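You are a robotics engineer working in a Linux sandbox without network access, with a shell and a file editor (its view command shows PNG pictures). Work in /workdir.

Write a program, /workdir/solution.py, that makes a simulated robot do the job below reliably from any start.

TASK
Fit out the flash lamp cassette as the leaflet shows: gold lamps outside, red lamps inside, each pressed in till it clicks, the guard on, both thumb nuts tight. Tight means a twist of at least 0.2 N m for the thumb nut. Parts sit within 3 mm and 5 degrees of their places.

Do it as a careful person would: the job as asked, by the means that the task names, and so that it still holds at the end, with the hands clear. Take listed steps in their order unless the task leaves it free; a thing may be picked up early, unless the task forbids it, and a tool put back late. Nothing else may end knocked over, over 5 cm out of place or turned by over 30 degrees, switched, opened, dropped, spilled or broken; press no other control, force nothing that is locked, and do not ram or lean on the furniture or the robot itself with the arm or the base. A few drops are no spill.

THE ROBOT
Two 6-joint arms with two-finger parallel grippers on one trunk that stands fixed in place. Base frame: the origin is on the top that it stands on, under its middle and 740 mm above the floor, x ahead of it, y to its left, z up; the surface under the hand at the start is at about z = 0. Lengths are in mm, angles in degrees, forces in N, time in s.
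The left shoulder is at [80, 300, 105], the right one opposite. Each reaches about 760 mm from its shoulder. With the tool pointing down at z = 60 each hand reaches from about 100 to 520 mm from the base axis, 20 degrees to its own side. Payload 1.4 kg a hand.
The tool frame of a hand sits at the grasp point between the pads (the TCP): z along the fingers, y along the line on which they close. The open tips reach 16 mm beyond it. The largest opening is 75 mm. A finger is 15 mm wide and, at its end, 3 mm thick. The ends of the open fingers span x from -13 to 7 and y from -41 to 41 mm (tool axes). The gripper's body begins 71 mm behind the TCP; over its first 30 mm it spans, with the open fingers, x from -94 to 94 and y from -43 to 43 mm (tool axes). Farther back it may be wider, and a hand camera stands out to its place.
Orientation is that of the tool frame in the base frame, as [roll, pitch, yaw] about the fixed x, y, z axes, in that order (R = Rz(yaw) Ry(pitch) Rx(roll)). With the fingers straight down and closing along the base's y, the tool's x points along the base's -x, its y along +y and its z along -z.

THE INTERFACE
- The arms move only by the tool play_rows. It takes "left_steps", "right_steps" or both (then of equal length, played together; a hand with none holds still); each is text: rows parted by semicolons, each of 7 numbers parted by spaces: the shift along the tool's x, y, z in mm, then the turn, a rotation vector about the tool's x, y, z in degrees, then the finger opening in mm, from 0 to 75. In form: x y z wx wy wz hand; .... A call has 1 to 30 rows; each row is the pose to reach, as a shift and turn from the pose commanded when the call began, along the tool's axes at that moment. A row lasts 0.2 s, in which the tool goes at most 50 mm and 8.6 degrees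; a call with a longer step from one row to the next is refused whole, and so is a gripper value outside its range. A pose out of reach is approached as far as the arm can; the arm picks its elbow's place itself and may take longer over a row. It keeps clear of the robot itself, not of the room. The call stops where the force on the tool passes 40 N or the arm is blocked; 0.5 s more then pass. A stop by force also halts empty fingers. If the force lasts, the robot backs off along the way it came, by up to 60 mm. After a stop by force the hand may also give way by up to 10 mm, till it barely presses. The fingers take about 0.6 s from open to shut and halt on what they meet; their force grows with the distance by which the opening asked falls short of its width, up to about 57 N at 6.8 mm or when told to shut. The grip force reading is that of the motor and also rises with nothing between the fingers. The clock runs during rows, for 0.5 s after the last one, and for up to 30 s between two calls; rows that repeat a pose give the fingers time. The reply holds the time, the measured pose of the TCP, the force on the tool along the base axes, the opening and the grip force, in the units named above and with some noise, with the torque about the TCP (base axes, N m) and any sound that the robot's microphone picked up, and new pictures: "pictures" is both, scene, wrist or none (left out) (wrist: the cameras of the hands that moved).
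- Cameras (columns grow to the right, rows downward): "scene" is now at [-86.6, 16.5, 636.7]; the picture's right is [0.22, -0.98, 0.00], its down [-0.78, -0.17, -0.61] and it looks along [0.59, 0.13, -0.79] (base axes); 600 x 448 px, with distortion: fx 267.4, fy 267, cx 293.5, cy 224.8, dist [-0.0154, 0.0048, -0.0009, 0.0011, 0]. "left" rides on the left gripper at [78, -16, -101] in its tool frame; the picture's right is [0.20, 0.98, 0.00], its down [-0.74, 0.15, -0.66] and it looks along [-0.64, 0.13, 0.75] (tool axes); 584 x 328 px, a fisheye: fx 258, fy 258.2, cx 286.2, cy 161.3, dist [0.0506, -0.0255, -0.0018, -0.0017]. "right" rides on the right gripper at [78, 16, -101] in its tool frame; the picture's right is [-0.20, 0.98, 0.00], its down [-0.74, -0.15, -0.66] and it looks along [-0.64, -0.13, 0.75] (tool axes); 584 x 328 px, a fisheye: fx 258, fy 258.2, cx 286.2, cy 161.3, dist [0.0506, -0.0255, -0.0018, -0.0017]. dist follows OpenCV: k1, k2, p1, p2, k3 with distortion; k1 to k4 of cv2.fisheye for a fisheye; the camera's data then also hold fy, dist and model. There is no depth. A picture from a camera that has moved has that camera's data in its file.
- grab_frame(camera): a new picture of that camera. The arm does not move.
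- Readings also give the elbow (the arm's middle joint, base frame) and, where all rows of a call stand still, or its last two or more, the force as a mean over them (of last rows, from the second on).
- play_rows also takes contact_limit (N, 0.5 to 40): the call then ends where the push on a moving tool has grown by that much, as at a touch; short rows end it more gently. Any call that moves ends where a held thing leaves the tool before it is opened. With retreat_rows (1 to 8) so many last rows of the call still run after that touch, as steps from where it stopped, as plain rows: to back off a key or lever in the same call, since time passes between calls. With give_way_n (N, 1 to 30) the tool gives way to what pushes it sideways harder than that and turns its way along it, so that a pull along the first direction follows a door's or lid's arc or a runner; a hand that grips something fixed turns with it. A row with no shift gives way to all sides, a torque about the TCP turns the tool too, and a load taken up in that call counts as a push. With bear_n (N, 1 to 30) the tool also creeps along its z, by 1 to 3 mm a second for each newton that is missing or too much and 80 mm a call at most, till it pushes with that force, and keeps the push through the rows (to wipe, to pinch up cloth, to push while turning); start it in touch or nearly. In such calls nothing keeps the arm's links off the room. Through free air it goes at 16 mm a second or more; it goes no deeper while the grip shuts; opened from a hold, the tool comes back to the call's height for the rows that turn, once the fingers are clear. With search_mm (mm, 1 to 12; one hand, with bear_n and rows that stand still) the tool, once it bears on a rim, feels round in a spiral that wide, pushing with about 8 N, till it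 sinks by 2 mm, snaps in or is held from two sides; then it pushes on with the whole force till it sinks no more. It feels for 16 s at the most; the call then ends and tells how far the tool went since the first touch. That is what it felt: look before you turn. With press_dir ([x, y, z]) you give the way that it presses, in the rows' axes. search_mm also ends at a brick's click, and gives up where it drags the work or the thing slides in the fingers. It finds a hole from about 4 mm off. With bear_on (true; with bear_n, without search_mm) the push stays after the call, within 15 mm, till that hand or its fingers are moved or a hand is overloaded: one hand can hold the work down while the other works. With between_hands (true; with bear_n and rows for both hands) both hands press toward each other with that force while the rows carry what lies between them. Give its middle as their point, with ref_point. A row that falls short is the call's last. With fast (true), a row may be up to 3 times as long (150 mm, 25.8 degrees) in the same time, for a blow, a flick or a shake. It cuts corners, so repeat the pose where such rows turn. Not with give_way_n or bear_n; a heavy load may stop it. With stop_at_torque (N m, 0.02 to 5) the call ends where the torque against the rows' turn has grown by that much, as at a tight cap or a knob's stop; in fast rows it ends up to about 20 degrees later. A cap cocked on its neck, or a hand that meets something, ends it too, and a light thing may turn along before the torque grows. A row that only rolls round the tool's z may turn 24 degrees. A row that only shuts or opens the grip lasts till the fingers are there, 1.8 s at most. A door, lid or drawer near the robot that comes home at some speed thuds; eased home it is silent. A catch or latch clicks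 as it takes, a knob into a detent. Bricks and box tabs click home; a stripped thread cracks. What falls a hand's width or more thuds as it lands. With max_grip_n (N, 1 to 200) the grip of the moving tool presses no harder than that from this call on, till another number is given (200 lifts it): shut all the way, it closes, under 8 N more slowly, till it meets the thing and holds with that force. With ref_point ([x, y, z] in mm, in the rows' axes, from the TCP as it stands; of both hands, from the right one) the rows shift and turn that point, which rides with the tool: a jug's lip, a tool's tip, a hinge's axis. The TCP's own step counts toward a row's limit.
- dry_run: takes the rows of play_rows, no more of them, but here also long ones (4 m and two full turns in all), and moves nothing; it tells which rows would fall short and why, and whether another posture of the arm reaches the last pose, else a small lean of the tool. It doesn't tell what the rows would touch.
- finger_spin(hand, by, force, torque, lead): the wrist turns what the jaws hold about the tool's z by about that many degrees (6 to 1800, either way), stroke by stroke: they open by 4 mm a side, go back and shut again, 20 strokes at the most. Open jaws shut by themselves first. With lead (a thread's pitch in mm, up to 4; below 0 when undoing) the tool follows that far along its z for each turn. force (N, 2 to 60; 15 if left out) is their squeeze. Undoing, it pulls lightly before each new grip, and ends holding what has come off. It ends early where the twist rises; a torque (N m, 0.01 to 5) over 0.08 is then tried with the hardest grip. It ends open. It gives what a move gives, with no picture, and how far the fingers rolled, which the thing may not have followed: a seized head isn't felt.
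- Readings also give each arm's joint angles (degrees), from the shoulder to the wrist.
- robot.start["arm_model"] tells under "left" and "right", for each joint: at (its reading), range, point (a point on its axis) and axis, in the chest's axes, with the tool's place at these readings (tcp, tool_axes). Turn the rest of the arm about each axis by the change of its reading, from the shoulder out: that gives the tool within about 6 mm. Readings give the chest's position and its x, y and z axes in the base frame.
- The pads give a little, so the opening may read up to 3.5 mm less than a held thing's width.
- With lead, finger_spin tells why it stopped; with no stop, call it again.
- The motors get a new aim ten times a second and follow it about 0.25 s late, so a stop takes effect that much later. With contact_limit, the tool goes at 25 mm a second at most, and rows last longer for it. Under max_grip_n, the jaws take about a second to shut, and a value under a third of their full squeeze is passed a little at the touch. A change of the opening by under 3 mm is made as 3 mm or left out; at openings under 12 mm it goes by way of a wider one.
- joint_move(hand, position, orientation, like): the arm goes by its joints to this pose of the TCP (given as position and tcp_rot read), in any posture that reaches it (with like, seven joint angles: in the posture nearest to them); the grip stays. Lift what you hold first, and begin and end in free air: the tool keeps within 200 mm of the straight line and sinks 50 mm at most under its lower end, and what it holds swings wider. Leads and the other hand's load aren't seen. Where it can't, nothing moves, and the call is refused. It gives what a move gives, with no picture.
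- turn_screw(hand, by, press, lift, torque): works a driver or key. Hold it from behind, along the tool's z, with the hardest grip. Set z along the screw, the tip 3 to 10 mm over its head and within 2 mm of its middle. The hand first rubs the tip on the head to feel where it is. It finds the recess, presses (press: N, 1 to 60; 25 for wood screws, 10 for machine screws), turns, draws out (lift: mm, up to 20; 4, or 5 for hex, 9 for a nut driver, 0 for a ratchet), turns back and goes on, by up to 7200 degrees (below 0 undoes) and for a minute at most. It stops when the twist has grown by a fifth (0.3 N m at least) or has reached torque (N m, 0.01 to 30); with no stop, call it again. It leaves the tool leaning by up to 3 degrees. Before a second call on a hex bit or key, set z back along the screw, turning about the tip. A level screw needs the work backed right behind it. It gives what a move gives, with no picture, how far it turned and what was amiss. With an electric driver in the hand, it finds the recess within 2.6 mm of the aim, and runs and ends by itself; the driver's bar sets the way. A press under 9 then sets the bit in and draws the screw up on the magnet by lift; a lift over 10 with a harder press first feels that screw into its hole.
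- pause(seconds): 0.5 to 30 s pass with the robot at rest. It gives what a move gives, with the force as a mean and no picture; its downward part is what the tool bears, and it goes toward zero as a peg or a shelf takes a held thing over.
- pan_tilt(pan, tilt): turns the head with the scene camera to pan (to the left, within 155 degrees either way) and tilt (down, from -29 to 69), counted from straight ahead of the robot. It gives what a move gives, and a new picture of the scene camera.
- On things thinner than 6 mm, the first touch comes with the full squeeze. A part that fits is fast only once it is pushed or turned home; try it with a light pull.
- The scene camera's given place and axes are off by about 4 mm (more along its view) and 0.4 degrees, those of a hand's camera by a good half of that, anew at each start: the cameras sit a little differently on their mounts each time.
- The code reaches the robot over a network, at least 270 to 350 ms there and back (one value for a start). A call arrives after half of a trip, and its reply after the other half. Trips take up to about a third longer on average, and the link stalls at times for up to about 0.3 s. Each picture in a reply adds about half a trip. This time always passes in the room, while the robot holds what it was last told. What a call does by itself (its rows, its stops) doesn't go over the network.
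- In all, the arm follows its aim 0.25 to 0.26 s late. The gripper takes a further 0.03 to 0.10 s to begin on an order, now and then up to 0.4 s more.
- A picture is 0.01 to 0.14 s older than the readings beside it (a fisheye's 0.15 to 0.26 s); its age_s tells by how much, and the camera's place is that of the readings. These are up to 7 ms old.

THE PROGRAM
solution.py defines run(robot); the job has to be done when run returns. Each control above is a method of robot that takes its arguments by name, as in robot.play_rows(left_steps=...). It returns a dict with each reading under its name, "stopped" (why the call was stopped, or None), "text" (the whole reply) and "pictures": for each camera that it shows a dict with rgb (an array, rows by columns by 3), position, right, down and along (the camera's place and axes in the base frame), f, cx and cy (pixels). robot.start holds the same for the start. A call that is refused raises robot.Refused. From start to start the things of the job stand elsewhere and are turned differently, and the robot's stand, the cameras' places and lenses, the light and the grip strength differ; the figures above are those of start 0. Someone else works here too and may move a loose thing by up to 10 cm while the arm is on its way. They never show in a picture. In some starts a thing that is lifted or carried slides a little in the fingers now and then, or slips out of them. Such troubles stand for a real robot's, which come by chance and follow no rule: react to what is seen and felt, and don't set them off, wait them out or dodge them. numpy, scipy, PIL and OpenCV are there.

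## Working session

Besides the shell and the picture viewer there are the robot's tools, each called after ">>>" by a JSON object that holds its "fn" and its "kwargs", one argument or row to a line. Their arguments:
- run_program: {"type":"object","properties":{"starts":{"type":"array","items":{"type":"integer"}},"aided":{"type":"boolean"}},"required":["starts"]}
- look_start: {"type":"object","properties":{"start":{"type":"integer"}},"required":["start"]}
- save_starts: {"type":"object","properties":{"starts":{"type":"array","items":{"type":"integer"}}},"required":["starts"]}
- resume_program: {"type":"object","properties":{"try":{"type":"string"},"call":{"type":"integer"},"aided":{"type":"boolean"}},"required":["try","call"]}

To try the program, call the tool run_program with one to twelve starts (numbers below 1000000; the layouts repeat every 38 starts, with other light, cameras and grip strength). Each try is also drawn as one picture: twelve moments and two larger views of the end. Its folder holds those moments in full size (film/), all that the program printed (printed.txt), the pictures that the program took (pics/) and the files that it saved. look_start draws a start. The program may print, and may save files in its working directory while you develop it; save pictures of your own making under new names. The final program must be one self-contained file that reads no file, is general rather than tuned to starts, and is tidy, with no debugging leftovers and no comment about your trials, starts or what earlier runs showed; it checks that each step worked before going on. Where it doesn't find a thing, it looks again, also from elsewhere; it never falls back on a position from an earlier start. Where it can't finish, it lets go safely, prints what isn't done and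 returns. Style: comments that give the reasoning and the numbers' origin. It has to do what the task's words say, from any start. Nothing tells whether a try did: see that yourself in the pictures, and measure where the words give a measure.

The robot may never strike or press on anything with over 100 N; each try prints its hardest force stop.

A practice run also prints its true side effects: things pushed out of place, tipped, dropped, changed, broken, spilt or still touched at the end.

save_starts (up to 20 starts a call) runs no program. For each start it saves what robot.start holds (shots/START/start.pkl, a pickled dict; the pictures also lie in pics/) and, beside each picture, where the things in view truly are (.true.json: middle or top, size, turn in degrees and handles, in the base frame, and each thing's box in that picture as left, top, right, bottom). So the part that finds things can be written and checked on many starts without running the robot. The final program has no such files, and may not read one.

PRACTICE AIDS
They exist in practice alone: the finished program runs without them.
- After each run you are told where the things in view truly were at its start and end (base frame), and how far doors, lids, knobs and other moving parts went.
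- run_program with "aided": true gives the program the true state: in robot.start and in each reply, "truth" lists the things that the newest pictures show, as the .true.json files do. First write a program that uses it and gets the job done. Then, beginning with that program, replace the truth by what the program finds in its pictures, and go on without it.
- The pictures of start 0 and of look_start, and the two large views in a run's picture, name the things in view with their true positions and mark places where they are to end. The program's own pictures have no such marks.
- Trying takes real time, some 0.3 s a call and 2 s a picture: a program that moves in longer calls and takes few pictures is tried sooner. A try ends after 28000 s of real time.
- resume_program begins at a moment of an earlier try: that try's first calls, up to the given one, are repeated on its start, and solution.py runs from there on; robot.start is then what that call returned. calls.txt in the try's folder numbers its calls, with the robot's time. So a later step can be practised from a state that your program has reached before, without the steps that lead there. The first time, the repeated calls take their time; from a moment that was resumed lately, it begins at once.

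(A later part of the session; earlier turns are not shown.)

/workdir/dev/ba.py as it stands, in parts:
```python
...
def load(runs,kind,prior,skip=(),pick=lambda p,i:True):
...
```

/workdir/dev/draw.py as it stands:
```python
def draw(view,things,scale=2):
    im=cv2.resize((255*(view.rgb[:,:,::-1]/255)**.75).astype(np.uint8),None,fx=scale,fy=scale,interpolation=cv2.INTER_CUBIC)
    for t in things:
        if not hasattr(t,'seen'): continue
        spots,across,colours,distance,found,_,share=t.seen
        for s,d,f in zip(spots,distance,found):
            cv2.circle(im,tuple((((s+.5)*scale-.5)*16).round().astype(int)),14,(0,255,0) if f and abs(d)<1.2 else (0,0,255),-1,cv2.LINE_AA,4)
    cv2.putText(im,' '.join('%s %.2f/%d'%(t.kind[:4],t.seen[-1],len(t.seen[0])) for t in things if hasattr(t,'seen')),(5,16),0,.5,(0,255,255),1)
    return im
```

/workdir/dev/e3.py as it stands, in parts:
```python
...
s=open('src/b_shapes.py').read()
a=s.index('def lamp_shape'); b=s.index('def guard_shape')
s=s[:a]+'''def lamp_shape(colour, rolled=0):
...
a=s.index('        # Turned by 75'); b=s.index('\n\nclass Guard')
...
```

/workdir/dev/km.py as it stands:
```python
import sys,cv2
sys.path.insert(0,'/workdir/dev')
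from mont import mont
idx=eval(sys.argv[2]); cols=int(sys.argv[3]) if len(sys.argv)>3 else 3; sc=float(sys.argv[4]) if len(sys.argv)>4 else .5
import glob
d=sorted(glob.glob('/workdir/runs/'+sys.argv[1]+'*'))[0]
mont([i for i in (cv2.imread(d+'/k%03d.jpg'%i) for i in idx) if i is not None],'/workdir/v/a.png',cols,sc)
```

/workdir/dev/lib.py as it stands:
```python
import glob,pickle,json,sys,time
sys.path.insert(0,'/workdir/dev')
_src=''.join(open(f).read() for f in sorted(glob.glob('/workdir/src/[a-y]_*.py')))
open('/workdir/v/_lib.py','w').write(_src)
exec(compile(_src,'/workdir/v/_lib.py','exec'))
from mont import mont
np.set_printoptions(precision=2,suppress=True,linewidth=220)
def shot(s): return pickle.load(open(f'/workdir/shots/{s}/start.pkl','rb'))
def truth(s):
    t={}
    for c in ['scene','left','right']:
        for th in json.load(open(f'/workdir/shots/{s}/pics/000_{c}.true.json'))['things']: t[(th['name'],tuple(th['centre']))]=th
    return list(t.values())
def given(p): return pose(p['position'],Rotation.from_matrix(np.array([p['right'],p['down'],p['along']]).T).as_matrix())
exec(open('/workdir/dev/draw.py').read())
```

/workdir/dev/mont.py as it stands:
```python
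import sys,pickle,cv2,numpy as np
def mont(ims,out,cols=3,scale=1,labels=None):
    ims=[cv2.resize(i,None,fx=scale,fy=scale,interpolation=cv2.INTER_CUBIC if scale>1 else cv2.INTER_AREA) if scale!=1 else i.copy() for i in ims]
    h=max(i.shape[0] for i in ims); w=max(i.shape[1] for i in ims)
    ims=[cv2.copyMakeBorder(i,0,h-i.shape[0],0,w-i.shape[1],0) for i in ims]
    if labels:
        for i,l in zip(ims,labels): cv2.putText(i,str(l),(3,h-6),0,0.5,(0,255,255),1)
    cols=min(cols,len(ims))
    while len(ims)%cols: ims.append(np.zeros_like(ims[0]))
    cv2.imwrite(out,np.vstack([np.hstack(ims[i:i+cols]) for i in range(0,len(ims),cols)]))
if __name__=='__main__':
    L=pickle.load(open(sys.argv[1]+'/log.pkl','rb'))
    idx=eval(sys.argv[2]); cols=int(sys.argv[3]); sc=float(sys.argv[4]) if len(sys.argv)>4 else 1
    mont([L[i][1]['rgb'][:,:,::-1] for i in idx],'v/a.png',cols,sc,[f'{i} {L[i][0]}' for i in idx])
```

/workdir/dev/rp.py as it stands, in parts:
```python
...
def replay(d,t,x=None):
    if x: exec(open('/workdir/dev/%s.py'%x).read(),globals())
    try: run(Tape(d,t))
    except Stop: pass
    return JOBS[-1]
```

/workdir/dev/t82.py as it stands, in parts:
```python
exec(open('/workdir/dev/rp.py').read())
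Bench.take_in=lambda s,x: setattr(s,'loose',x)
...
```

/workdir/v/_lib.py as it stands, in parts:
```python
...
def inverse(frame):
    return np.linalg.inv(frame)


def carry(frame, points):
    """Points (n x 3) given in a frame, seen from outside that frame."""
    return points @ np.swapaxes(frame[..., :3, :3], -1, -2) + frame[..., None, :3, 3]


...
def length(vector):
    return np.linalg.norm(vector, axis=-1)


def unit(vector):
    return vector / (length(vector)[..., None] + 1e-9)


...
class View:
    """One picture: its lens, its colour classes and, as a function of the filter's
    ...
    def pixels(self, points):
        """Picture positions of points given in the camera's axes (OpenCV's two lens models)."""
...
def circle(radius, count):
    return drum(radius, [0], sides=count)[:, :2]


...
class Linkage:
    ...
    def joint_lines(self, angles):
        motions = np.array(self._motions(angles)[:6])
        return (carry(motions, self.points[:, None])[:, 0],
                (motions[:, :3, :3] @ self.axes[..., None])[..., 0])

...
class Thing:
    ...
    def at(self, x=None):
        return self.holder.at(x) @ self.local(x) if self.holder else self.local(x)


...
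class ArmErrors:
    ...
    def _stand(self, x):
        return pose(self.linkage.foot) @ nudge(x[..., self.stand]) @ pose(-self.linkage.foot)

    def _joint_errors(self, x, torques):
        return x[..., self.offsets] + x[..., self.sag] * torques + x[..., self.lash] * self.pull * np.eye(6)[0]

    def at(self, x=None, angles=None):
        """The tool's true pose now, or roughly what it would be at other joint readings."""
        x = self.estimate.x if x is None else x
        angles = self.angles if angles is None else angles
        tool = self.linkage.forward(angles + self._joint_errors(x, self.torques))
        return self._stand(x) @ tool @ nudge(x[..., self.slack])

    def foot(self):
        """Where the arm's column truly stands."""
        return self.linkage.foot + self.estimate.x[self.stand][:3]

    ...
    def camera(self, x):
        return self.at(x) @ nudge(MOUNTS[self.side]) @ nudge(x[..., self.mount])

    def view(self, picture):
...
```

```bash
cd /workdir && cat src/h_parts.py && cat dev/t72.py && cat dev/rp.py
```

```text
# ---------------------------------------------------------------- the parts and their grips

SEEN_FROM_AFAR = np.array([8, 8, 0.3, 0.1, 0.1, 3])     # the scene camera's errors; the table fixes the rest
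MOVED = np.array([60, 60, 0, 0, 0, 25])                 # someone may move a thing by up to 10 cm
ASKEW = np.array([0, 0, 25, 5, 10, 0])                  # a fallen part may lie on the cassette or lean on it


def outside(points, frame, extent):
    """How far points are outside an upright box: half its length and width, and its top."""
    local = (points - frame[:3, 3]) @ frame[:3, :3]
    return np.maximum(np.maximum(np.abs(local[..., 0]) - extent[0], np.abs(local[..., 1]) - extent[1]),
                      local[..., 2] - extent[2])


def grip_poses(spots, yaw, pitch, roll, width, level):
    """Tool poses, in a part's frame, with the spots in the middle of the pads and the shut
    fingers' tips on the table, `level` below. The table thus fixes how deep the grip is."""
    tools = hand_pose(np.zeros(3), yaw, pitch, roll)
    # A finger's middle line starts 0.75 mm off the tool's axis at the tip and slants at 0.44.
    middle_line = carry(tools, np.array([[0.75, 0, TIP], [0.75 - 0.44, 0, TIP - 1]]))
    tip, upward = middle_line[:, 0], middle_line[:, 1] - middle_line[:, 0]
    corners = carry(tools, finger_tips(width))
    depth = (spots[:, 2] + level + corners[..., 2].min(1) - tip[:, 2]) / upward[:, 2]
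    return pose(spots - tip - depth[:, None] * upward) @ tools


# How to handle a part that lies in one way: the turns that leave it looking the same, the tool
# poses that hold it, their costs, and those that lay it down again, upright or nearer to that.
Rest = namedtuple("Rest", "turns grips costs releases")


class Piece(Thing):
    """A thing of the job. Each sort states, in its own frame:

    level: the frame's height when it lies on the table
    extent: half its length and width, and its top
    turns: the turns that leave it looking the same
    least_score: a search that scores less has found something else
    """
    level, turns = 0.0, pose(rotation=turn(np.outer([0, 180], Z)))
    askew = False       # whether it lies on something other than the table

    @property
    def shapes(self):
        """The shapes in which it may be found lying."""
        return [self.shape]

    def distance(self, points):
        return outside(points, self.at(), self.extent)

    def alike(self, frame):
        """Of the poses that look like this one, the nearest to its own."""
        frames = frame @ self.turns
        return frames[length(gap(self.at(), frames)[:, 3:]).argmin()]


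class Cassette(Piece):
    least_score, guard = 0.35, None

    @property
    def pattern(self):
        return "guarded" if self.guard else "cassette"

    def marks(self):
        """What tells its place in a picture: the guard hides most of its edges."""
        return [self, self.guard] if self.guard else [self]

    @property
    def extent(self):
        return 135.0, 104.0, BAR_TOP + STRIP_TOP + NUT_TOP if self.guard else STUD_TOP


class Part(Piece):
    """A piece to be fitted. Each sort also states:

    grips, grip_costs: the ways to hold it, and how much worse each is than the best
    seat_costs: how much worse again each is for seating it
    width, opening: of the fingers on it, and round it
    shove: how far it may lie off when the jaws have shut on it, as a shift and a turn
    play: how far it may creep in the jaws from one look to the next
    slip: how far it may slide in the jaws and still be held
    rim: how high over its place it first touches the cassette
    entered: a height over its place that it gets below only by the right way in
    pins: the points that have to meet the cassette
    way_in: the poses, from its place, through which it is let down till it touches
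    overlap: with a corner this far over the cassette, it is no longer taken to lie flat on the table
    """
    seat_costs, way_in, overlap = 0, [pose(-2 * Z)], -10

    def __init__(self, estimate, kind, bench, place):
        super().__init__(estimate, kind)
        self.bench, self.cassette, self.place = bench, bench.cassette, pose(place)
        self.done = self.overturned = False
        self.rests = {self.shape: Rest(self.turns, self.grips, self.grip_costs, self.grips)}
        self.rests.update(self.toppled_rests())

    def toppled_rests(self):
        """The other ways in which it can lie after a fall, as (shape, rest)."""
        return []

    @property
    def pattern(self):
        return "askew " + self.kind if self.askew else self.kind

    @property
    def shapes(self):
        # Of two that look alike, the first is believed. What lies askew is just taken as it comes.
        return [SHAPES[self.kind]] if self.askew else list(self.rests)[::-1 if self.overturned else 1]

    @property
    def upright(self):
        return self.shape is SHAPES[self.kind]

    def on_table(self, frame):
        return flat_pose(*frame[:2, 3], self.level, heading(frame[:3, 0]))

    def expect(self, frame, askew=False):
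        """Take it to lie upright at a place that is known only roughly."""
        self.shape, self.askew = SHAPES[self.kind], askew
        self.put(self.on_table(frame), SEEN_FROM_AFAR + askew * ASKEW)

    def leave(self, fallen=False):
        """Take it to lie somewhere below where it was last, and note that place."""
        self.expect(self.at())
        self.bench.left[self.kind] = self.at(), fallen

    def seat(self):
        return self.cassette.at() @ self.place

    def off_seat(self):
        """How far each of its pins is from where it belongs, in the seat's axes."""
        return carry(inverse(self.seat()) @ self.at(), self.pins) - self.pins

    def corners(self):
        long, wide, top = self.extent
        return grid((-long, 0, long), (-wide, 0, wide), (-self.level, top))


class Lamp(Part):
    level, extent, least_score = CAP_HALF_HEIGHT, (LAMP_HALF, CAP_HALF_WIDTH, CAP_HALF_HEIGHT), 0.45
    width, opening, rim, entered = 11.0, 30.0, 14.0, 5.5    # 2 on the clips, 8 on the wall behind them
    pins = grid((-98, 98), [0], [0])
    shove, play, slip = np.array([[2, 1, 0.2, 0.2, 0.1, 0.7], [1.5, 0.1, 0.15, 0, 0.2, 0.1], [4, 0.3, 3, 0, 3, 0.5]])
    # The walls leave it 1 mm of play lengthwise, less than the camera's error. So the near cap
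    # goes in first and is drawn back against its wall; then the far one follows.
    way_in = [pose((x, 0, z)) @ about(-98 * X, -tilt * Y) for x, z, tilt in ((2, 2, 3.5), (-5.5, 0, 3.5), (-4, -2, 0))]
    # Held off its middle toward the camera, both caps show. The round tube lets the hand lean.
    _back, _pitch, _roll = grid((30, 42, 54, 66), range(-10, 31, 5), range(-24, 25, 6)).T
    grips = grip_poses(tube_axis() - np.outer(_back, X), 0, _pitch, _roll, width, level)
    _lean = ((_pitch - 12) / 25) ** 2 + (_roll / 17) ** 2
    grip_costs = ((_back - 40) / 35) ** 2 + _lean
    # With more lean a finger hides the far cap; held farther back, it tips in the jaws when pressed.
    seat_costs = 3 * ((_lean > 0.75) | (_back > 60))

    @property
    def name(self):
        return self.kind + " lamp"

    def toppled_rests(self):
        # It may lie on either side, or upside down, when it looks as it does upright. Turned by
        # 75 degrees, well past its caps' edges at 48, it falls onto their next face.
        # The hand leans one way to take it and the other way to let it go. With less than 15 degrees
        # of lean, the table is in the way of that: such grips serve only to move it as it lies.
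        end, back, pitch, lean = grid(ENDS, (30, 54), (0, 10, 20, 30), (-30, -15, 0, 15, 24, 30)).T
        for rolled, side in ((-1, -1), (1, 1), (0, 1)):
            spots = tube_axis(rolled) - np.outer(end * back, X)
            grips = grip_poses(spots, 90 - 90 * end, pitch, end * side * lean, self.width, self.level)
            releases = raised(about(tube_axis(rolled), -75 * side * X) @ grips, 5)
            turns = pose()[None] if rolled else self.turns
            yield lamp_shape(self.kind, rolled), Rest(turns, grips, ((pitch - 10) / 25) ** 2, releases)


class Guard(Part):
    name = "guard"
    extent, least_score = (135.0, 98.0, HANDLE_TOP), 0.4
    width, opening, rim, entered = 13.7, 40.0, STUD_TOP - BAR_TOP, 4.0
    pins = grid((-STUD_X, STUD_X), [0], [0])
    shove, play, slip = np.array([[1, 2, 0.2, 0.1, 0.1, 0.7], [0.1, 0.7, 0.2, 0.3, 0.3, 0.1], [0.5, 4, 3, 3, 2, 1]])
    # By the handle, between two wires; at its middle it hangs level. A hand that leans across
    # the handle tilts it, but reaches farther: that will do to fetch it nearer.
    _back, _pitch, _roll = grid((0, SLOT_PITCH), range(-10, 31, 4), range(-15, 16, 5)).T
    grips = grip_poses(np.outer(-_back, Y) + 12 * Z, 90, _pitch, _roll, width, 0)
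    grip_costs = (_back / 35) ** 2 + ((_pitch - 8) / 25) ** 2 + (_roll / 8) ** 2
    seat_costs = np.where(_roll == 0, 0, np.inf)


class Nut(Part):
    name = "thumb nut"
    extent, least_score = (NUT_RADIUS, NUT_RADIUS, NUT_TOP), 0.8
    width, opening, rim, entered, overlap = 25.6, 44.0, 4.0, 1.5, NUT_RADIUS
    turns = pose(rotation=turn(np.outer(np.arange(0, -360, -10), Z)))      # clockwise, as it tightens
    pins, down = np.zeros((1, 3)), BAR_TOP + STRIP_TOP      # down: its height when tight
    shove, play, slip = np.array([[2, 1, 0.2, 0, 0, 0], [0.5, 0.1, 0.15, 0.1, 0.2, 0], [4, 0.5, 3, 1, 4, 0]])
    _pitch = np.arange(-40.0, 41, 5)
    # Fingers that point back lie nearly flat: they hold it as well 8 mm nearer to their tips,
    # and so reach it right beside a column. At the flattest, the gripper's body meets the table 3.5 mm before them.
    grips = raised(grip_poses(np.outer(8 * ramp(_pitch, 0, -25), X) + NUT_MIDDLE * Z, 0, _pitch, 0, width, 0),
                   3.5 * (_pitch == -40))
    grip_costs = (_pitch / 22) ** 2

    def toppled_rests(self):
        # It may lean on its collar, stand on its rim or lie on its head. A hand near the table can
        # turn it by 76 degrees, which tips it from its head onto its rim and from there upright.
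        # The table: its tilt, the height of its head's middle, the turn back and the height then.
        side, pitch = grid((0, 180), range(-38, 39, 4)).T
        for tilt, height, back, then in ((45, 13, 45, 12.5), (90, 13.4, 76, 14), (180, 5.5, 76, 14)):
            for yaw in [0] if tilt == 180 else range(0, 360, 60):
                frame, middle = flat_pose(0, 0, 0, yaw), height * Z
                shape = nut_shape(frame @ pose(middle, turn(Y * tilt)) @ pose(-NUT_MIDDLE * Z))
                grips = grip_poses(np.tile(middle, (len(side), 1)), side, pitch, 0, self.width, 0)
                releases = raised(about(middle, -Y * back) @ grips, then - height)
                yield shape, Rest(self.turns if tilt == 180 else pose()[None], frame @ grips, 0 * pitch, releases)


SORTS = {"red": Lamp, "gold": Lamp, "guard": Guard, "nut": Nut}

# The leaflet's steps in its order, with each part's place in the cassette's frame.
# A nut's place is where it rests on the stud's thread, before it is turned.
STEPS = ([("red", (0, SLOT_PITCH * slot, SEAT_Z)) for slot in (0, -1, 1)]
         + [("gold", (0, SLOT_PITCH * slot, SEAT_Z)) for slot in (-2, 2)]
         + [("guard", (0, 0, BAR_TOP))]
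         + [("nut", (STUD_X * end, 0, STUD_TOP - Nut.rim)) for end in ENDS])
# replay runs with the present src (+ a patch in $PATCH); errors of held parts at the hover and shares. usage: t72.py TAG runs...
exec(open('/workdir/dev/ops.py').read())
exec(os.environ.get('PATCH',''))
def log(*a): pass
def one(run):
    R=[]
    def hook(job,arm,view,things,n):
        t=things[-1]; rec=dict(run=run,n=n,side=arm.side,kinds=[u.kind for u in things],shares=[u.seen[-1] if hasattr(u,'seen') else np.nan for u in things],err=None)
        for u in things:
            if hasattr(u,'seen'): del u.seen
        L=true_things(arm.reply,NAMES.get(t.kind)); C=true_things(arm.reply,'lamp cassette')
        if t.holder is arm and len(things)>1 and L and C and t.kind!='finger':
            mid=carry(t.at(),np.array([[0,0,{'guard':10,'nut':9}.get(t.kind,0)]]))[0]; u=min(L,key=lambda u:length(np.array(u['centre'])-mid))
            ct=job.cassette.alike(flat_pose(*C[0]['centre'][:2],0,C[0]['yaw'])); ce=job.cassette.at()
            a,b=carry(inverse(ce),mid[None])[0],carry(inverse(ct),np.array([u['centre']]))[0]
            f=unit(-arm.at()[:3,0]*(1,1,0)); e=ce[:3,:3]@(a-b)
            if abs(t.off_seat()[:,2].mean()-t.rim-4)<3.5: rec['err']=np.array([e@f,e@np.cross(Z,f),e[2]])
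        R.append(rec)
    try: ops(run,hook,draw=False)
    except Exception as e: print(run,repr(e)[:100])
    return R
def report(R):
    for kinds in (('red','gold'),('guard',),('nut',)):
        for side in ('left','right'):
            e=np.array([r['err'] for r in R if r['err'] is not None and r['side']==side and r['kinds'][-1] in kinds])
            if len(e): print(kinds[0],side,len(e),'mean',e.mean(0).round(2),'std',e.std(0).round(2),'max',abs(e).max(0).round(1))
    S={}
    for r in R:
        ks=['lamp' if k in('red','gold') else k[:4] for k in r['kinds']]
        for k,s in zip(ks,r['shares']): S.setdefault('+'.join(dict.fromkeys(ks))+':'+k,[]).append(s)
    for k,v in sorted(S.items()):
        if 'cass' in k: print('%-22s %4d'%(k,len(v)),np.nanpercentile(v,[0,1,5,25,50]).round(2),'nan',np.isnan(v).sum())
if __name__=='__main__':
    import multiprocessing as mp
    runs=[d.split('/')[-1] for run in sys.argv[2:] for d in sorted(glob.glob('/workdir/runs/%s'%run))]
    with mp.Pool(2) as p: R=sum(p.map(one,runs,1),[])
    pickle.dump(R,open('/workdir/v/t72_%s.pkl'%sys.argv[1],'wb')); report(R)
# offline replay of a recorded try with the current sources: exec this, then job=replay('035_start17', t_end, 'x11')
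import os; os.chdir('/workdir/v')
exec(open('/workdir/dev/lib.py').read()); exec(open('/workdir/dev/devtools.py').read())
class Stop(BaseException): pass
class Tape:
    class Refused(Exception): pass
    def __init__(s,d,t):
        s.f=open('/workdir/runs/%s/rec.pkl'%d,'rb'); s.start=pickle.load(s.f)[1]; s.t=t
    def __getattr__(s,n):
        def call(**k):
            r=pickle.load(s.f)
            if r[0]!=n: print('MISMATCH',n,r[0],r[1].get('time')); raise Stop
            if r[1].get('time',0)>s.t: raise Stop
            return r[1]
        return call
JOBS=[]; _ji=Job.__init__
def _keep(s,r): _ji(s,r); JOBS.append(s)
Job.__init__=_keep; Rec=lambda r:r; keep=lambda *a:None; mark=lambda *a:None
def replay(d,t,x=None):
    if x: exec(open('/workdir/dev/%s.py'%x).read(),globals())
    try: run(Tape(d,t))
    except Stop: pass
    return JOBS[-1]
```

```bash
cd /workdir && grep -n -E "spot|TROUBLE|PLAN|DONE|stock|sweep" runs/045_start314/log.txt | sed -n 1,200p | cut -c1-170 | tail -120; python3 dev/km.py 045_start314 "[102,111,128,157,166]" 3 0.6
```

```text
617:  pic 125 sweep  | 
619:spot [ 240. -405.   10.]
620:  pic 126 sweep  | 
623:spot [240. 365.  10.]
624:  pic 127 sweep  | 
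626:spot [240. 255.  10.]
627:  pic 128 sweep  | 
630:spot [130. -75.  10.]
631:  pic 129 sweep  | 
634:spot [130.  35.  10.]
635:  pic 130 sweep  | 
637:spot [350. 475.  10.]
638:  pic 131 sweep  | 
640:spot [350. 365.  10.]
641:  pic 132 sweep  | 
643:spot [350. 255.  10.]
644:  pic 133 sweep  | 
646:spot [350. 145.  10.]
647:  pic 134 sweep  | 
649:spot [350.  35.  10.]
650:  pic 135 sweep  | 
653:spot [ 350. -295.   10.]
654:  pic 136 sweep  | 
656:spot [ 350. -515.   10.]
657:  pic 137 sweep  | 
659:spot [ 350. -405.   10.]
660:  pic 138 sweep  | 
662:spot [ 460. -405.   10.]
663:  pic 139 sweep  | 
666:spot [460. 255.  10.]
667:  pic 140 sweep  | 
669:spot [460. 475.  10.]
670:  pic 141 sweep  | 
672:spot [460. 365.  10.]
673:  pic 142 sweep  | 
675:spot [460. 585.  10.]
676:  pic 143 sweep  | 
679:spot [ 570. -405.   10.]
680:  pic 144 sweep  | 
682:spot [ 460. -515.   10.]
683:  pic 145 sweep  | 
685:spot [ 460. -295.   10.]
686:  pic 146 sweep  | 
688:spot [ 570. -185.   10.]
689:  pic 147 sweep  | 
691:spot [ 570. -295.   10.]
692:  pic 148 sweep  | 
695:spot [570. 145.  10.]
696:  pic 149 sweep  | 
699:spot [570. -75.  10.]
700:  pic 150 sweep  | 
703:spot [570. 255.  10.]
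704:  pic 151 sweep  | 
706:spot [570. 475.  10.]
707:  pic 152 sweep  | 
709:spot [570. 585.  10.]
710:  pic 153 sweep  | 
711:TROUBLE no thumb nut was found within reach
713:stock: cassette 0.80 [369.  17.] leaflet 1.00 [572. 102.]
716:stock: cassette 0.87 [369.  20.] leaflet 1.00 [572. 102.]
720:stock: cassette 0.88 [369.  11.] leaflet 1.00 [572. 102.]
724:spot [240. 585.  10.]
725:  pic 154 sweep  | 
728:spot [ 130. -405.   10.]
729:  pic 155 sweep  | 
732:spot [130. 475.  10.]
733:  pic 156 sweep  | 
735:spot [130. 365.  10.]
736:  pic 157 sweep  | 
739:spot [ 130. -515.   10.]
740:  pic 158 sweep  | 
742:spot [460. -75.  10.]
743:  pic 159 sweep  | 
746:spot [460.  35.  10.]
747:  pic 160 sweep  | 
749:spot [130. 585.  10.]
750:  pic 161 sweep  | 
752:spot [460. 145.  10.]
753:  pic 162 sweep  | 
756:spot [ 240. -515.   10.]
757:  pic 163 sweep  | 
760:spot [240. 475.  10.]
761:  pic 164 sweep  | 
764:spot [ 130. -295.   10.]
765:  pic 165 sweep  | 
768:spot [130. 255.  10.]
769:  pic 166 sweep  | 
772:spot [350. -75.  10.]
773:  pic 167 sweep  | 
775:spot [ 130. -185.   10.]
776:  pic 168 sweep  | 
778:spot [ 570. -515.   10.]
779:  pic 169 sweep  | 
781:spot [ 350. -185.   10.]
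782:  pic 170 sweep  | 
784:spot [ 460. -185.   10.]
785:  pic 171 sweep  | 
788:spot [350. 585.  10.]
789:  pic 172 sweep  | 
791:spot [570.  35.  10.]
792:  pic 173 sweep  | 
794:spot [130. 145.  10.]
795:  pic 174 sweep  | 
797:spot [570. 365.  10.]
798:  pic 175 sweep  | 
800:spot [240.  35.  10.]
801:  pic 176 sweep  | 
803:spot [240. 145.  10.]
804:  pic 177 sweep  | 
807:spot [240. -75.  10.]
808:  pic 178 sweep  | 
810:spot [ 240. -185.   10.]
811:  pic 179 sweep  | 
813:spot [ 240. -295.   10.]
814:  pic 180 sweep  | 
816:spot [ 240. -405.   10.]
817:  pic 181 sweep  | 
820:spot [240. 365.  10.]
821:  pic 182 sweep  | 
830:PLAN nut left RELAY cost 4.1 {'_pitch': -40.0} [129.4 328.6] -> [280. 200.] 0
```

View /workdir/v/a.png

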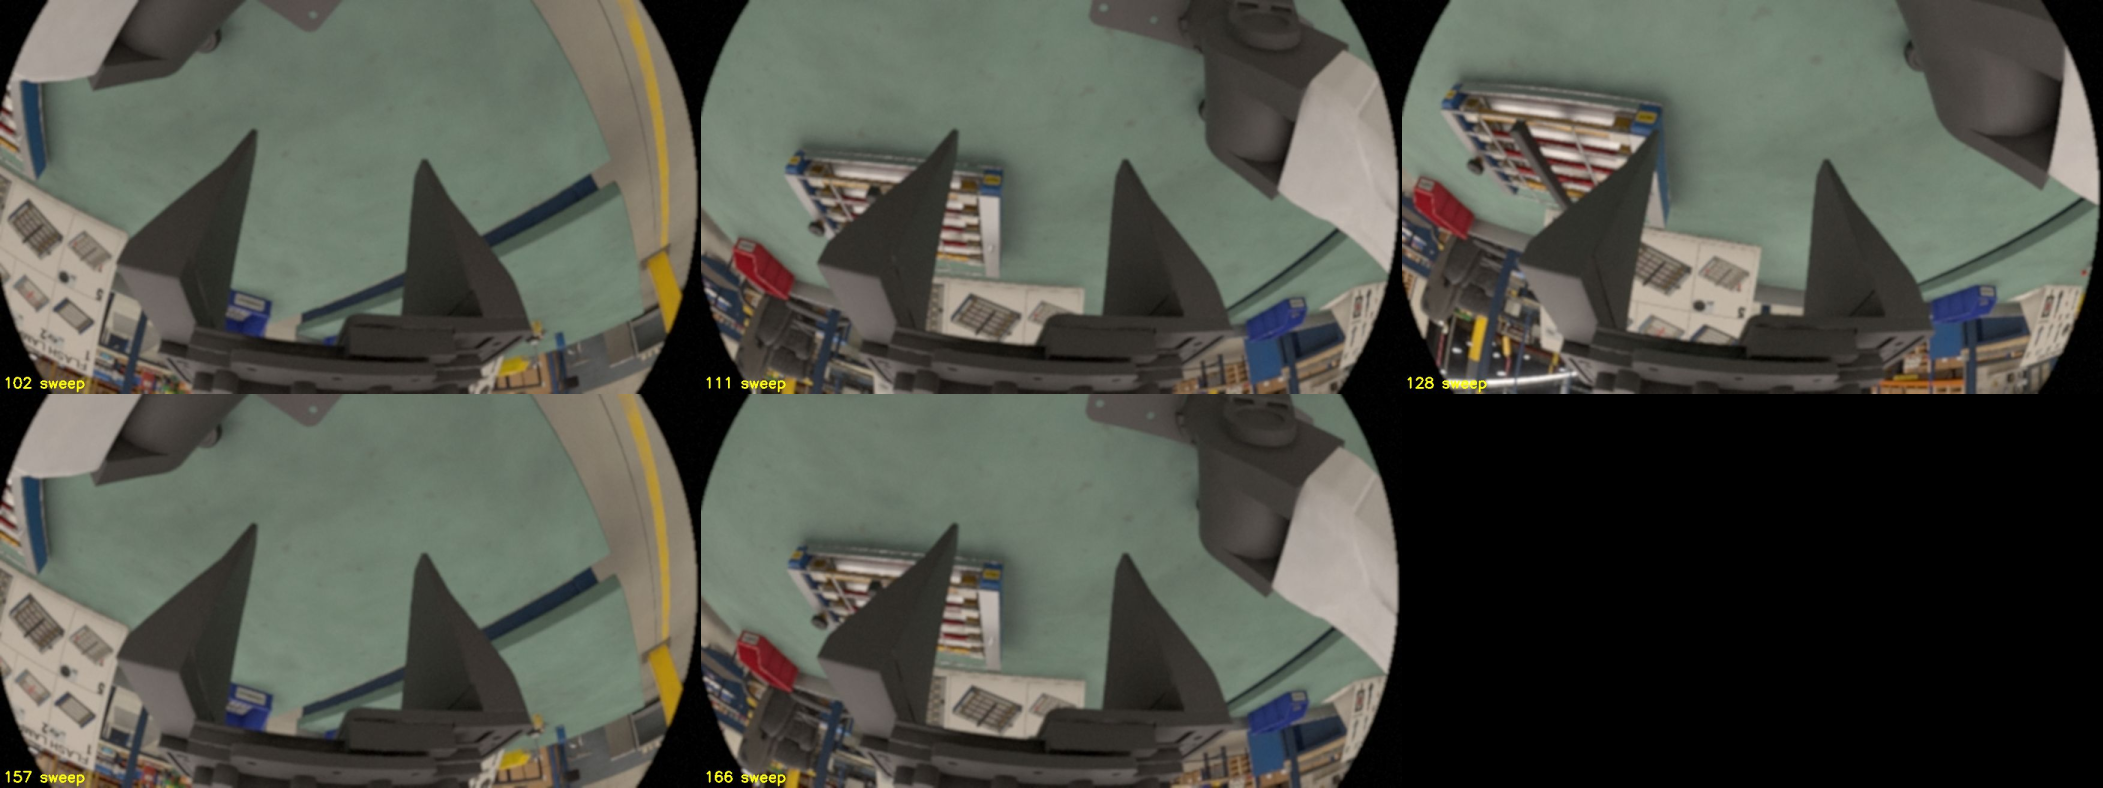

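```bash
cd /workdir && cat dev/ops.py | head -70; cat dev/devtools.py | head -90; sed -n 1,80p src/c_vision.py
```

```text
# vision-only replay of a try's filter operations with the present src. ops(run, hook, last)
import os; os.makedirs('/workdir/v/rp%d'%(os.getpid()%4 if os.environ.get('PAR') else 0),exist_ok=True); os.chdir('/workdir/v/rp%d'%(os.getpid()%4 if os.environ.get('PAR') else 0))
exec(open('/workdir/dev/lib.py').read()); exec(open('/workdir/dev/devtools.py').read())
def loadall(p):
    f=open(p,'rb'); out=[]
    while True:
        try: out.append(pickle.load(f))
        except EOFError: return out
class Stub:
    Refused=ValueError
    def __init__(s,start): s.start=start
    def grab_frame(s,camera): return s.grabs.pop(0)
_keep=keep
def ops(run,hook=None,last=9999,draw=True):
    global keep
    d=glob.glob(f'/workdir/runs/{run}*')[0]; R=loadall(d+'/rec.pkl'); rep={r[1]['time']:r[1] for r in R[::-1] if r[0] in('start','play_rows')}
    rob=Stub(R[0][1]); rob.grabs=[r[1] for r in R if r[0]=='grab_frame']; job=Job(rob); _N[0]=0; log('=====',run)
    things={t.block.start:t for t in [job.cassette,*job.parts,*job.arms[0].fingers,*job.arms[1].fingers]}; arms={a.side:a for a in job.arms}
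    def keep(job,arm,view,things,tag=''):
        if hook: hook(job,arm,view,things,_N[0])
        if draw: _keep(job,arm,view,things,tag)
        else: _N[0]+=1
    def dec(v):
        if isinstance(v,list): return [dec(u) for u in v]
        if isinstance(v,tuple) and isinstance(v[0],str) and v[0]=='tips': return arms[v[1]].tips_height
        if isinstance(v,tuple) and isinstance(v[0],str): return {'thing':things,'arm':arms,'reply':rep}[v[0]][v[1]]
        return v
    for name,a,k in loadall(d+'/ops.pkl'):
        if _N[0]>last: break
        a=[dec(v) for v in a]
        if name=='restore':
            if getattr(job,'_key',None) is None or not np.array_equal(job._key,a[0][1]): job._key,job._before=a[0][1],(job.estimate.x.copy(),job.estimate.cov.copy())
            job.estimate.x,job.estimate.cov=(p.copy() for p in job._before); continue
        cls,m=name.split('.')
        if os.environ.get('OLD'):
            if m=='loosen' and np.array_equal(a[2],[1.2,1.2,1.2,.5,.5,.5]): continue
            if m=='doubt' and a[0].holder: a[1]=a[0].play/3 if np.allclose(a[1][0],1/3) else a[0].play*(0,0,0,0,3,0) if a[1][0]==0 else a[0].play*0
        if cls=='Job': a[0]=job
        if cls=='Filter': a[0]=job.estimate
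        if m=='note': a[0].reply=a[1]
        if m=='put' and isinstance(a[-1],ArmErrors): a[1]=inverse(a[-1].at())@a[0].at(); a[2]=a[0].play
        if m=='put' and len(a)==3 and a[0].kind=='cassette' and job.bench.leaflet is None: job.bench.leaflet=pose()
        getattr(a[0],m)(*a[1:],**k)
    return job
def overlay(view,things,x=None,sc=3):
    im=cv2.resize((255*(view.rgb[:,:,::-1]/255)**.75).astype(np.uint8),None,fx=sc,fy=sc,interpolation=cv2.INTER_CUBIC)
    for t in things:
        xx=t.estimate.x if x is None else x; fr=inverse(view.camera(xx))@t.at(xx); eye=inverse(fr)[:3,3]
        for s in view.pixels(carry(fr,t.shape.outline(eye,2/258)[0])): cv2.circle(im,tuple((((s+.5)*sc-.5)*16).round().astype(int)),12,(0,255,0),-1,cv2.LINE_AA,4)
    return im


import pickle, time, os
np.set_printoptions(precision=1, suppress=True, linewidth=220)
_LOG = open('log.txt', 'w', buffering=1); _N = [0]
NAMES = {'red': 'quartz lamp', 'gold': 'quartz lamp', 'guard': 'lamp guard', 'nut': 'thumb nut', 'cassette': 'lamp cassette'}
def log(*a): print(*a, file=_LOG)
def trace(arm, n, options):
    s = arm.side; T = arm.at(); reply = arm.reply
    opts = {k: v for k, v in options.items() if not k.endswith('_steps') and k != 'press_dir'}
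    log('  [%6.1f] %s %2d' % (reply['time'], s[0], n), T[:3, 3], 'F', np.array(reply.get(s + '_mean force', reply[s + '_force'])), 'w %.1f g %.0f tw %.2f' % (arm.width, reply[s + '_grasp_force'], arm.twist()), opts or '', (reply['stopped'] or '')[:90], reply.get('heard') or '', reply['text'].partition('as far as the arm can:')[2].split('\n')[0][:110])
def logplan(part, plan):
    if plan is NO_PLAN: return log('NO PLAN')
    if not part.upright or part.askew: return log('PLAN', part.kind, plan.arm.side, 'RELAY', 'cost %.1f' % plan.cost, 'TOPPLED', (plan.source @ plan.grip)[:3, 2], (plan.target @ plan.grip)[:3, 2], plan.source[:2, 3], '->', plan.target[:2, 3])
    g = np.where((part.grips == plan.grip).all((1, 2)))[0][0]
    log('PLAN', part.kind, plan.arm.side, 'home' if plan.home else 'RELAY', 'cost %.1f' % plan.cost, {k: float(getattr(part, k)[g]) for k in ('_pitch', '_roll', '_back') if hasattr(part, k)}, plan.source[:2, 3], '->', plan.target[:2, 3], plan.sweep)
def true_things(reply, name):
    T = reply.get('truth')
    T = T['things'] if isinstance(T, dict) and 'things' in T else T
    if isinstance(T, dict): T = [t for v in T.values() for t in (v['things'] if isinstance(v, dict) else v)]
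    return [t for t in (T or []) if t['name'] == name]
def keep(job, arm, view, things, tag=''):
    im = cv2.resize((255 * (view.rgb[:, :, ::-1] / 255) ** .75).astype(np.uint8), None, fx=2, fy=2, interpolation=cv2.INTER_CUBIC)
    for t in things:
        if not hasattr(t, 'seen'): continue
        spots, across, colours, distance, found, _, share = t.seen
        for s, d, f in zip(spots, distance, found):
            cv2.circle(im, tuple((((s + .5) * 2 - .5) * 16).round().astype(int)), 14, (0, 255, 0) if f and abs(d) < 1.2 else (0, 0, 255), -1, cv2.LINE_AA, 4)
    text = '%03d %s ' % (_N[0], tag) + ' '.join('%s %.2f/%d' % (t.kind[:4], t.seen[-1], len(t.seen[0])) for t in things if hasattr(t, 'seen'))
    cv2.putText(im, text, (5, im.shape[0] - 10), 0, .8, (0, 255, 255), 2)
    cv2.imwrite('k%03d.jpg' % _N[0], im, [cv2.IMWRITE_JPEG_QUALITY, 80]); _N[0] += 1
    errs = []
    C = true_things(arm.reply, 'lamp cassette') or true_things(job.robot.start, 'lamp cassette')
    for t in things:
        L = true_things(arm.reply, NAMES.get(t.kind))
        if L:
            mid = carry(t.at(), np.array([[0, 0, {'cassette': 27, 'guard': 10, 'nut': 9}.get(t.kind, 0)]]))[0]
            u = min(L, key=lambda u: length(np.array(u['centre']) - mid)); c = np.array(u['centre'])
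            if t.kind == 'cassette' or not t.holder: errs.append('%s %s/%d/%d err %s' % (t.kind[:4], c.astype(int), u['yaw'], u['tilt'], mid - c) if len(things) == 1 else '')
            else:
                ce = job.cassette.at(); ct = job.cassette.alike(flat_pose(*C[0]['centre'][:2], 0, C[0]['yaw'])); a, b = carry(inverse(ce), mid[None])[0], carry(inverse(ct), c[None])[0]
                errs.append('%s in cass %s tilt %d err %s' % (t.kind[:4], b, u['tilt'], a - b))
    log('  pic', text, '|', ' '.join(errs))
    for t in things:
        if hasattr(t, 'seen'): del t.seen
def mark(view, piece, scenery): fit_outlines(piece.estimate, view, [piece], scenery)
_OPS = open('ops.pkl', 'wb'); _DEPTH = [0]; _THINGS = []
def _enc(v):
    if isinstance(v, Thing): return ('thing', v.block.start)
    if isinstance(v, ArmErrors): return ('arm', v.side)
    if callable(v) and hasattr(v, '__self__'): return ('tips', v.__self__.side)
    if isinstance(v, list): return [_enc(u) for u in v]
    if isinstance(v, dict) and 'time' in v: return ('reply', v['time'])
    return None if isinstance(v, (Job, Filter)) else v
def note_op(name, *a, **k): pickle.dump((name, [_enc(v) for v in a], k), _OPS); _OPS.flush()
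def _wrap(cls, name):
    f = getattr(cls, name)
    def g(*a, **k):
        if not _DEPTH[0]: note_op(cls.__name__ + '.' + name, *a, **k)
        _DEPTH[0] += 1
        try: return f(*a, **k)
        finally: _DEPTH[0] -= 1
    setattr(cls, name, g)
for _c, _n in ((Job, '__init__'), (ArmErrors, 'note'), (Filter, 'loosen'), (Filter, 'learn'), (Thing, 'put'), (Thing, 'doubt'), (Job, 'see'), (Job, 'find')):
    if _n == '__init__':
        _init = Job.__init__
        def _quiet(s, r): _DEPTH[0] += 1; _init(s, r); _DEPTH[0] -= 1
        Job.__init__ = _quiet
    else: _wrap(_c, _n)
class Rec:
    """Records all replies; after resume_program it first replays those of the try named in REPLAY."""
    def __init__(s, robot):
        s.r, s.Refused, s.start, s.old = robot, robot.Refused, robot.start, []
        s.out = open('rec.pkl', 'wb')
        if robot.start['time'] > 0.5:
            f = open(REPLAY, 'rb'); s.start = pickle.load(f)[1]
            while True:
                try: rec = pickle.load(f)
                except EOFError: break
                if rec[1].get('time', 0) > robot.start['time'] + .05: break
                s.old.append(rec)
            log('replaying', len(s.old))
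        pickle.dump(('start', s.start), s.out)
    def __getattr__(s, name):
        def call(**k):
            if s.old:
                n, reply = s.old.pop(0)[:2]
                if n != name: log('REPLAY MISMATCH', n, name)
                if not s.old: log('--- live from here')
            else: reply = getattr(s.r, name)(**k)


# ---------------------------------------------------------------- pictures

TABLE_RGB = np.array([80.0, 100.0, 89.0])   # the green top in a camera without a cast


class View:
    """One picture: its lens, its colour classes and, as a function of the filter's
    state, the camera's pose. `masks` are (shape, pose in the camera's axes) of the hand."""

    def __init__(self, picture, camera, state, masks=(), table=TABLE_RGB):
        self.camera = camera
        self.rgb = picture["rgb"].astype(np.float32)
        self.focal = np.array([picture["f"], picture["fy"]])
        self.middle = np.array([picture["cx"], picture["cy"]])
        self.dist, self.fisheye = picture["dist"], picture["model"] == "fisheye"
        self.usable = self._usable_pixels()
        for shape, frame in masks:
            self.hide(shape, frame)
        self.table = self._table_colour(camera(state), table)
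        self.classes = self._classes(cv2.GaussianBlur(self.rgb, (0, 0), 0.6) * TABLE_RGB / self.table)

    def pixels(self, points):
        """Picture positions of points given in the camera's axes (OpenCV's two lens models)."""
        side, depth, k = points[..., :2], points[..., 2], self.dist
        if self.fisheye:
            angle = np.arctan2(length(side), depth)
            a2 = np.minimum(angle, 1.4) ** 2
            spot = unit(side) * (angle * (1 + a2 * (k[0] + a2 * (k[1] + a2 * (k[2] + a2 * k[3])))))[..., None]
        else:
            spot = np.clip(side / np.maximum(depth, 1)[..., None], -2, 2)
            r2 = (spot ** 2).sum(-1, keepdims=True)
            skew = np.array([k[3], k[2]])
            spot = spot * (1 + r2 * (k[0] + r2 * (k[1] + r2 * k[4])) + 2 * (spot @ skew)[..., None]) + r2 * skew
        return spot * self.focal + self.middle

    @staticmethod
    def sample(image, pixels):
        return map_coordinates(image, [pixels[..., 1], pixels[..., 0]], order=1)

    def _usable_pixels(self):
        """All but the rim and the fisheye's black corners."""
        rows, columns = np.indices(self.rgb.shape[:2])
        usable = np.zeros(rows.shape, np.float32)
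        usable[3:-3, 3:-3] = 1
        if self.fisheye:
            usable[np.hypot(columns - self.middle[0], rows - self.middle[1]) > 280] = 0
        return usable

    def _covered(self, shape, frame):
        """The pixels that a shape covers at this pose in the camera's axes."""
        covered = np.zeros(self.usable.shape, np.uint8)
        for points in shape.pieces:
            # Straight edges bend in a fisheye, so their middles are projected too.
            middles = ((points[:, None] + points) / 2).reshape(-1, 3)
            outline = cv2.convexHull(self.pixels(carry(frame, middles)).round().astype(np.int32))
            cv2.fillConvexPoly(covered, outline, 1)
        return covered > 0

    def hide(self, shape, frame):
        """Make no use of a shape's pixels."""
        self.usable[self._covered(shape, frame)] = 0

    def erase(self, shape, frame):
        """Paint a shape over with bare table, so that a part beside it stands out as it does elsewhere."""
        covered = self._covered(shape, frame)
        for colour, image in self.classes.items():
            image[covered] = colour == "table"

    def _table_colour(self, camera, otherwise):
        """Cast and exposure differ, so the greenish pixels that fall on the table set the white."""
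        spots = self.pixels(carry(inverse(camera), grid(range(100, 620, 12), range(-450, 560, 12), [0])))
        spots = spots[self.sample(self.usable, spots) > 0.5].astype(int)
        colours = cv2.blur(self.rgb, (5, 5))[spots[:, 1], spots[:, 0]] + 1
        red, green, blue = np.log(colours).T
        excess = green - (red + blue) / 2       # 0.16 on the table under any cast, near 0 on grey
        on_table = (excess > 0.11) & (excess < 0.3) & (np.abs(red - blue) < 0.6) & (colours[:, 1] > 50)
        return np.median(colours[on_table], axis=0) if on_table.sum() > 100 else otherwise
```

```bash
cd /workdir && cat > dev/t83.py <<'E'
# gather the sweep views of a try: picture, camera, joint lines
exec(open('/workdir/dev/rp.py').read())
OUT=[]
def log(*a): pass
def keep(job,arm,view,things,tag=''):
    if tag=='sweep':
        x=job.estimate.x
        pts,axes=arm.linkage.joint_lines(arm.angles+arm._joint_errors(x,arm.torques))
        st=arm._stand(x)
        OUT.append(dict(side=arm.side,pic=arm.reply['pictures'][arm.side],cam=view.camera(x),pts=carry(st,pts),axes=axes,foot=arm.foot(),angles=arm.angles,tool=arm.at()))
job=replay(sys.argv[1],1e9)
pickle.dump(OUT,open('/workdir/v/sweep_%s.pkl'%sys.argv[1],'wb')); print(len(OUT))
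print(job.arms[0].linkage.shoulder,job.arms[0].linkage.upper,job.arms[0].linkage.foot,job.arms[0].foot())
E
export OMP_NUM_THREADS=1; time timeout 550 python3 dev/t83.py 045_start314 2>&1 | tail -5
```

```text
Trying again: no thumb nut was found within reach.
Trying again: the left arm was stopped in row 5 (left hand): the force on the tool passed its limit at 40 N (the readings are from after the stop); the commanded pose is now the measured one.
The cassette is fitted out.
84
[ 20.  104.9] [  0.  264.1] [ 60.1 299.9   0. ] [ 65.6 301.    0.7]
real	0m59.699s
user	0m58.100s
sys	0m0.817s
```

```bash
cd /workdir && cat > dev/t84.py <<'E'
import os; os.chdir('/workdir/v')
exec(open('/workdir/dev/lib.py').read())
sys.path.insert(0,'/workdir/dev')
from mont import mont
O=pickle.load(open('/workdir/v/sweep_045_start314.pkl','rb'))
ims=[]
for i,o in enumerate(O):
    if o['side']!='left' or length((o['tool'][:3,3]-o['foot'])[:2])>230: continue
    v=View(o['pic'],lambda x:o['cam'],None); inv=inverse(o['cam'])
    im=cv2.resize((255*(v.rgb[:,:,::-1]/255)**.6).astype(np.uint8),None,fx=2,fy=2)
    def ball(c,r,col):
        d=carry(inv,c[None])[0]; u=unit(d); a=unit(np.cross(u,[0.1,1,0])); b=np.cross(u,a); L=length(d)
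        t=np.linspace(0,6.283,60)[:,None]; P=d*(1-r*r/L/L)+r*np.sqrt(1-r*r/L/L)*(np.cos(t)*a+np.sin(t)*b)
        for s in v.pixels(P): cv2.circle(im,tuple((2*s).astype(int)),2,col,-1)
    ball(o['pts'][1],50,(0,255,0)); ball(o['foot']+(0,0,105),70,(0,255,255)); ball(np.array([139,329,9.]),13,(0,0,255))
    print(i,o['angles'].round(),o['cam'][:3,3].round(),o['pts'][1].round())
    cv2.putText(im,str(i),(20,600),0,1.5,(0,255,255),2); ims.append(im)
mont(ims[:9],'/workdir/v/a.png',3,.55)
E
python3 dev/t84.py
```

```text
2 [-48. -26. 119.  76.  98.  34.] [166. 315. 228.] [ 76. 316. 105.]
3 [-78. -32. 120.  83.  85. -50.] [ -5. 368. 234.] [ 67. 320. 105.]
7 [-74.  -9. 107.  69.  93.   2.] [110. 430. 229.] [ 68. 320. 105.]
11 [-40. -18. 115.  71.  95.  19.] [170. 334. 225.] [ 78. 314. 105.]
12 [ 64. -30. 119.  83.  98.  62.] [ 12. 165. 235.] [ 72. 283. 105.]
19 [ 78. -24. 115.  76.  94.  27.] [ 17. 202. 235.] [ 67. 281. 105.]
23 [ 46. -20. 116.  72.  93.  19.] [ 92. 199. 228.] [ 77. 286. 105.]
28 [ -2. -26. 119.  75.  96.  33.] [145. 234. 227.] [ 83. 301. 105.]
29 [ 43. -41. 128.  75. 102.  43.] [ 47. 206. 201.] [ 78. 287. 105.]
31 [ 76. -14. 111.  69.  90.   0.] [ 77. 184. 225.] [ 68. 281. 105.]
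33 [-12.  -8. 107.  68.  91.   1.] [202. 317. 226.] [ 83. 305. 105.]
34 [ 10.  -9. 108.  69.  91.   1.] [193. 265. 227.] [ 83. 297. 105.]
57 [-48. -26. 120.  76.  98.  34.] [166. 314. 226.] [ 76. 316. 105.]
58 [-78. -32. 120.  83.  85. -50.] [ -6. 368. 235.] [ 67. 320. 105.]
62 [-74.  -9. 108.  68.  93.   1.] [107. 430. 226.] [ 68. 320. 105.]
65 [-39. -17. 114.  71.  95.  20.] [174. 333. 226.] [ 78. 313. 105.]
67 [ 66. -32. 120.  84.  99.  63.] [  7. 170. 234.] [ 72. 282. 105.]
75 [ 79. -24. 115.  76.  94.  28.] [ 14. 203. 236.] [ 67. 281. 105.]
78 [ 46. -20. 116.  72.  93.  19.] [ 93. 200. 228.] [ 77. 286. 105.]
83 [ -2. -26. 119.  76.  96.  33.] [143. 234. 228.] [ 83. 301. 105.]
```

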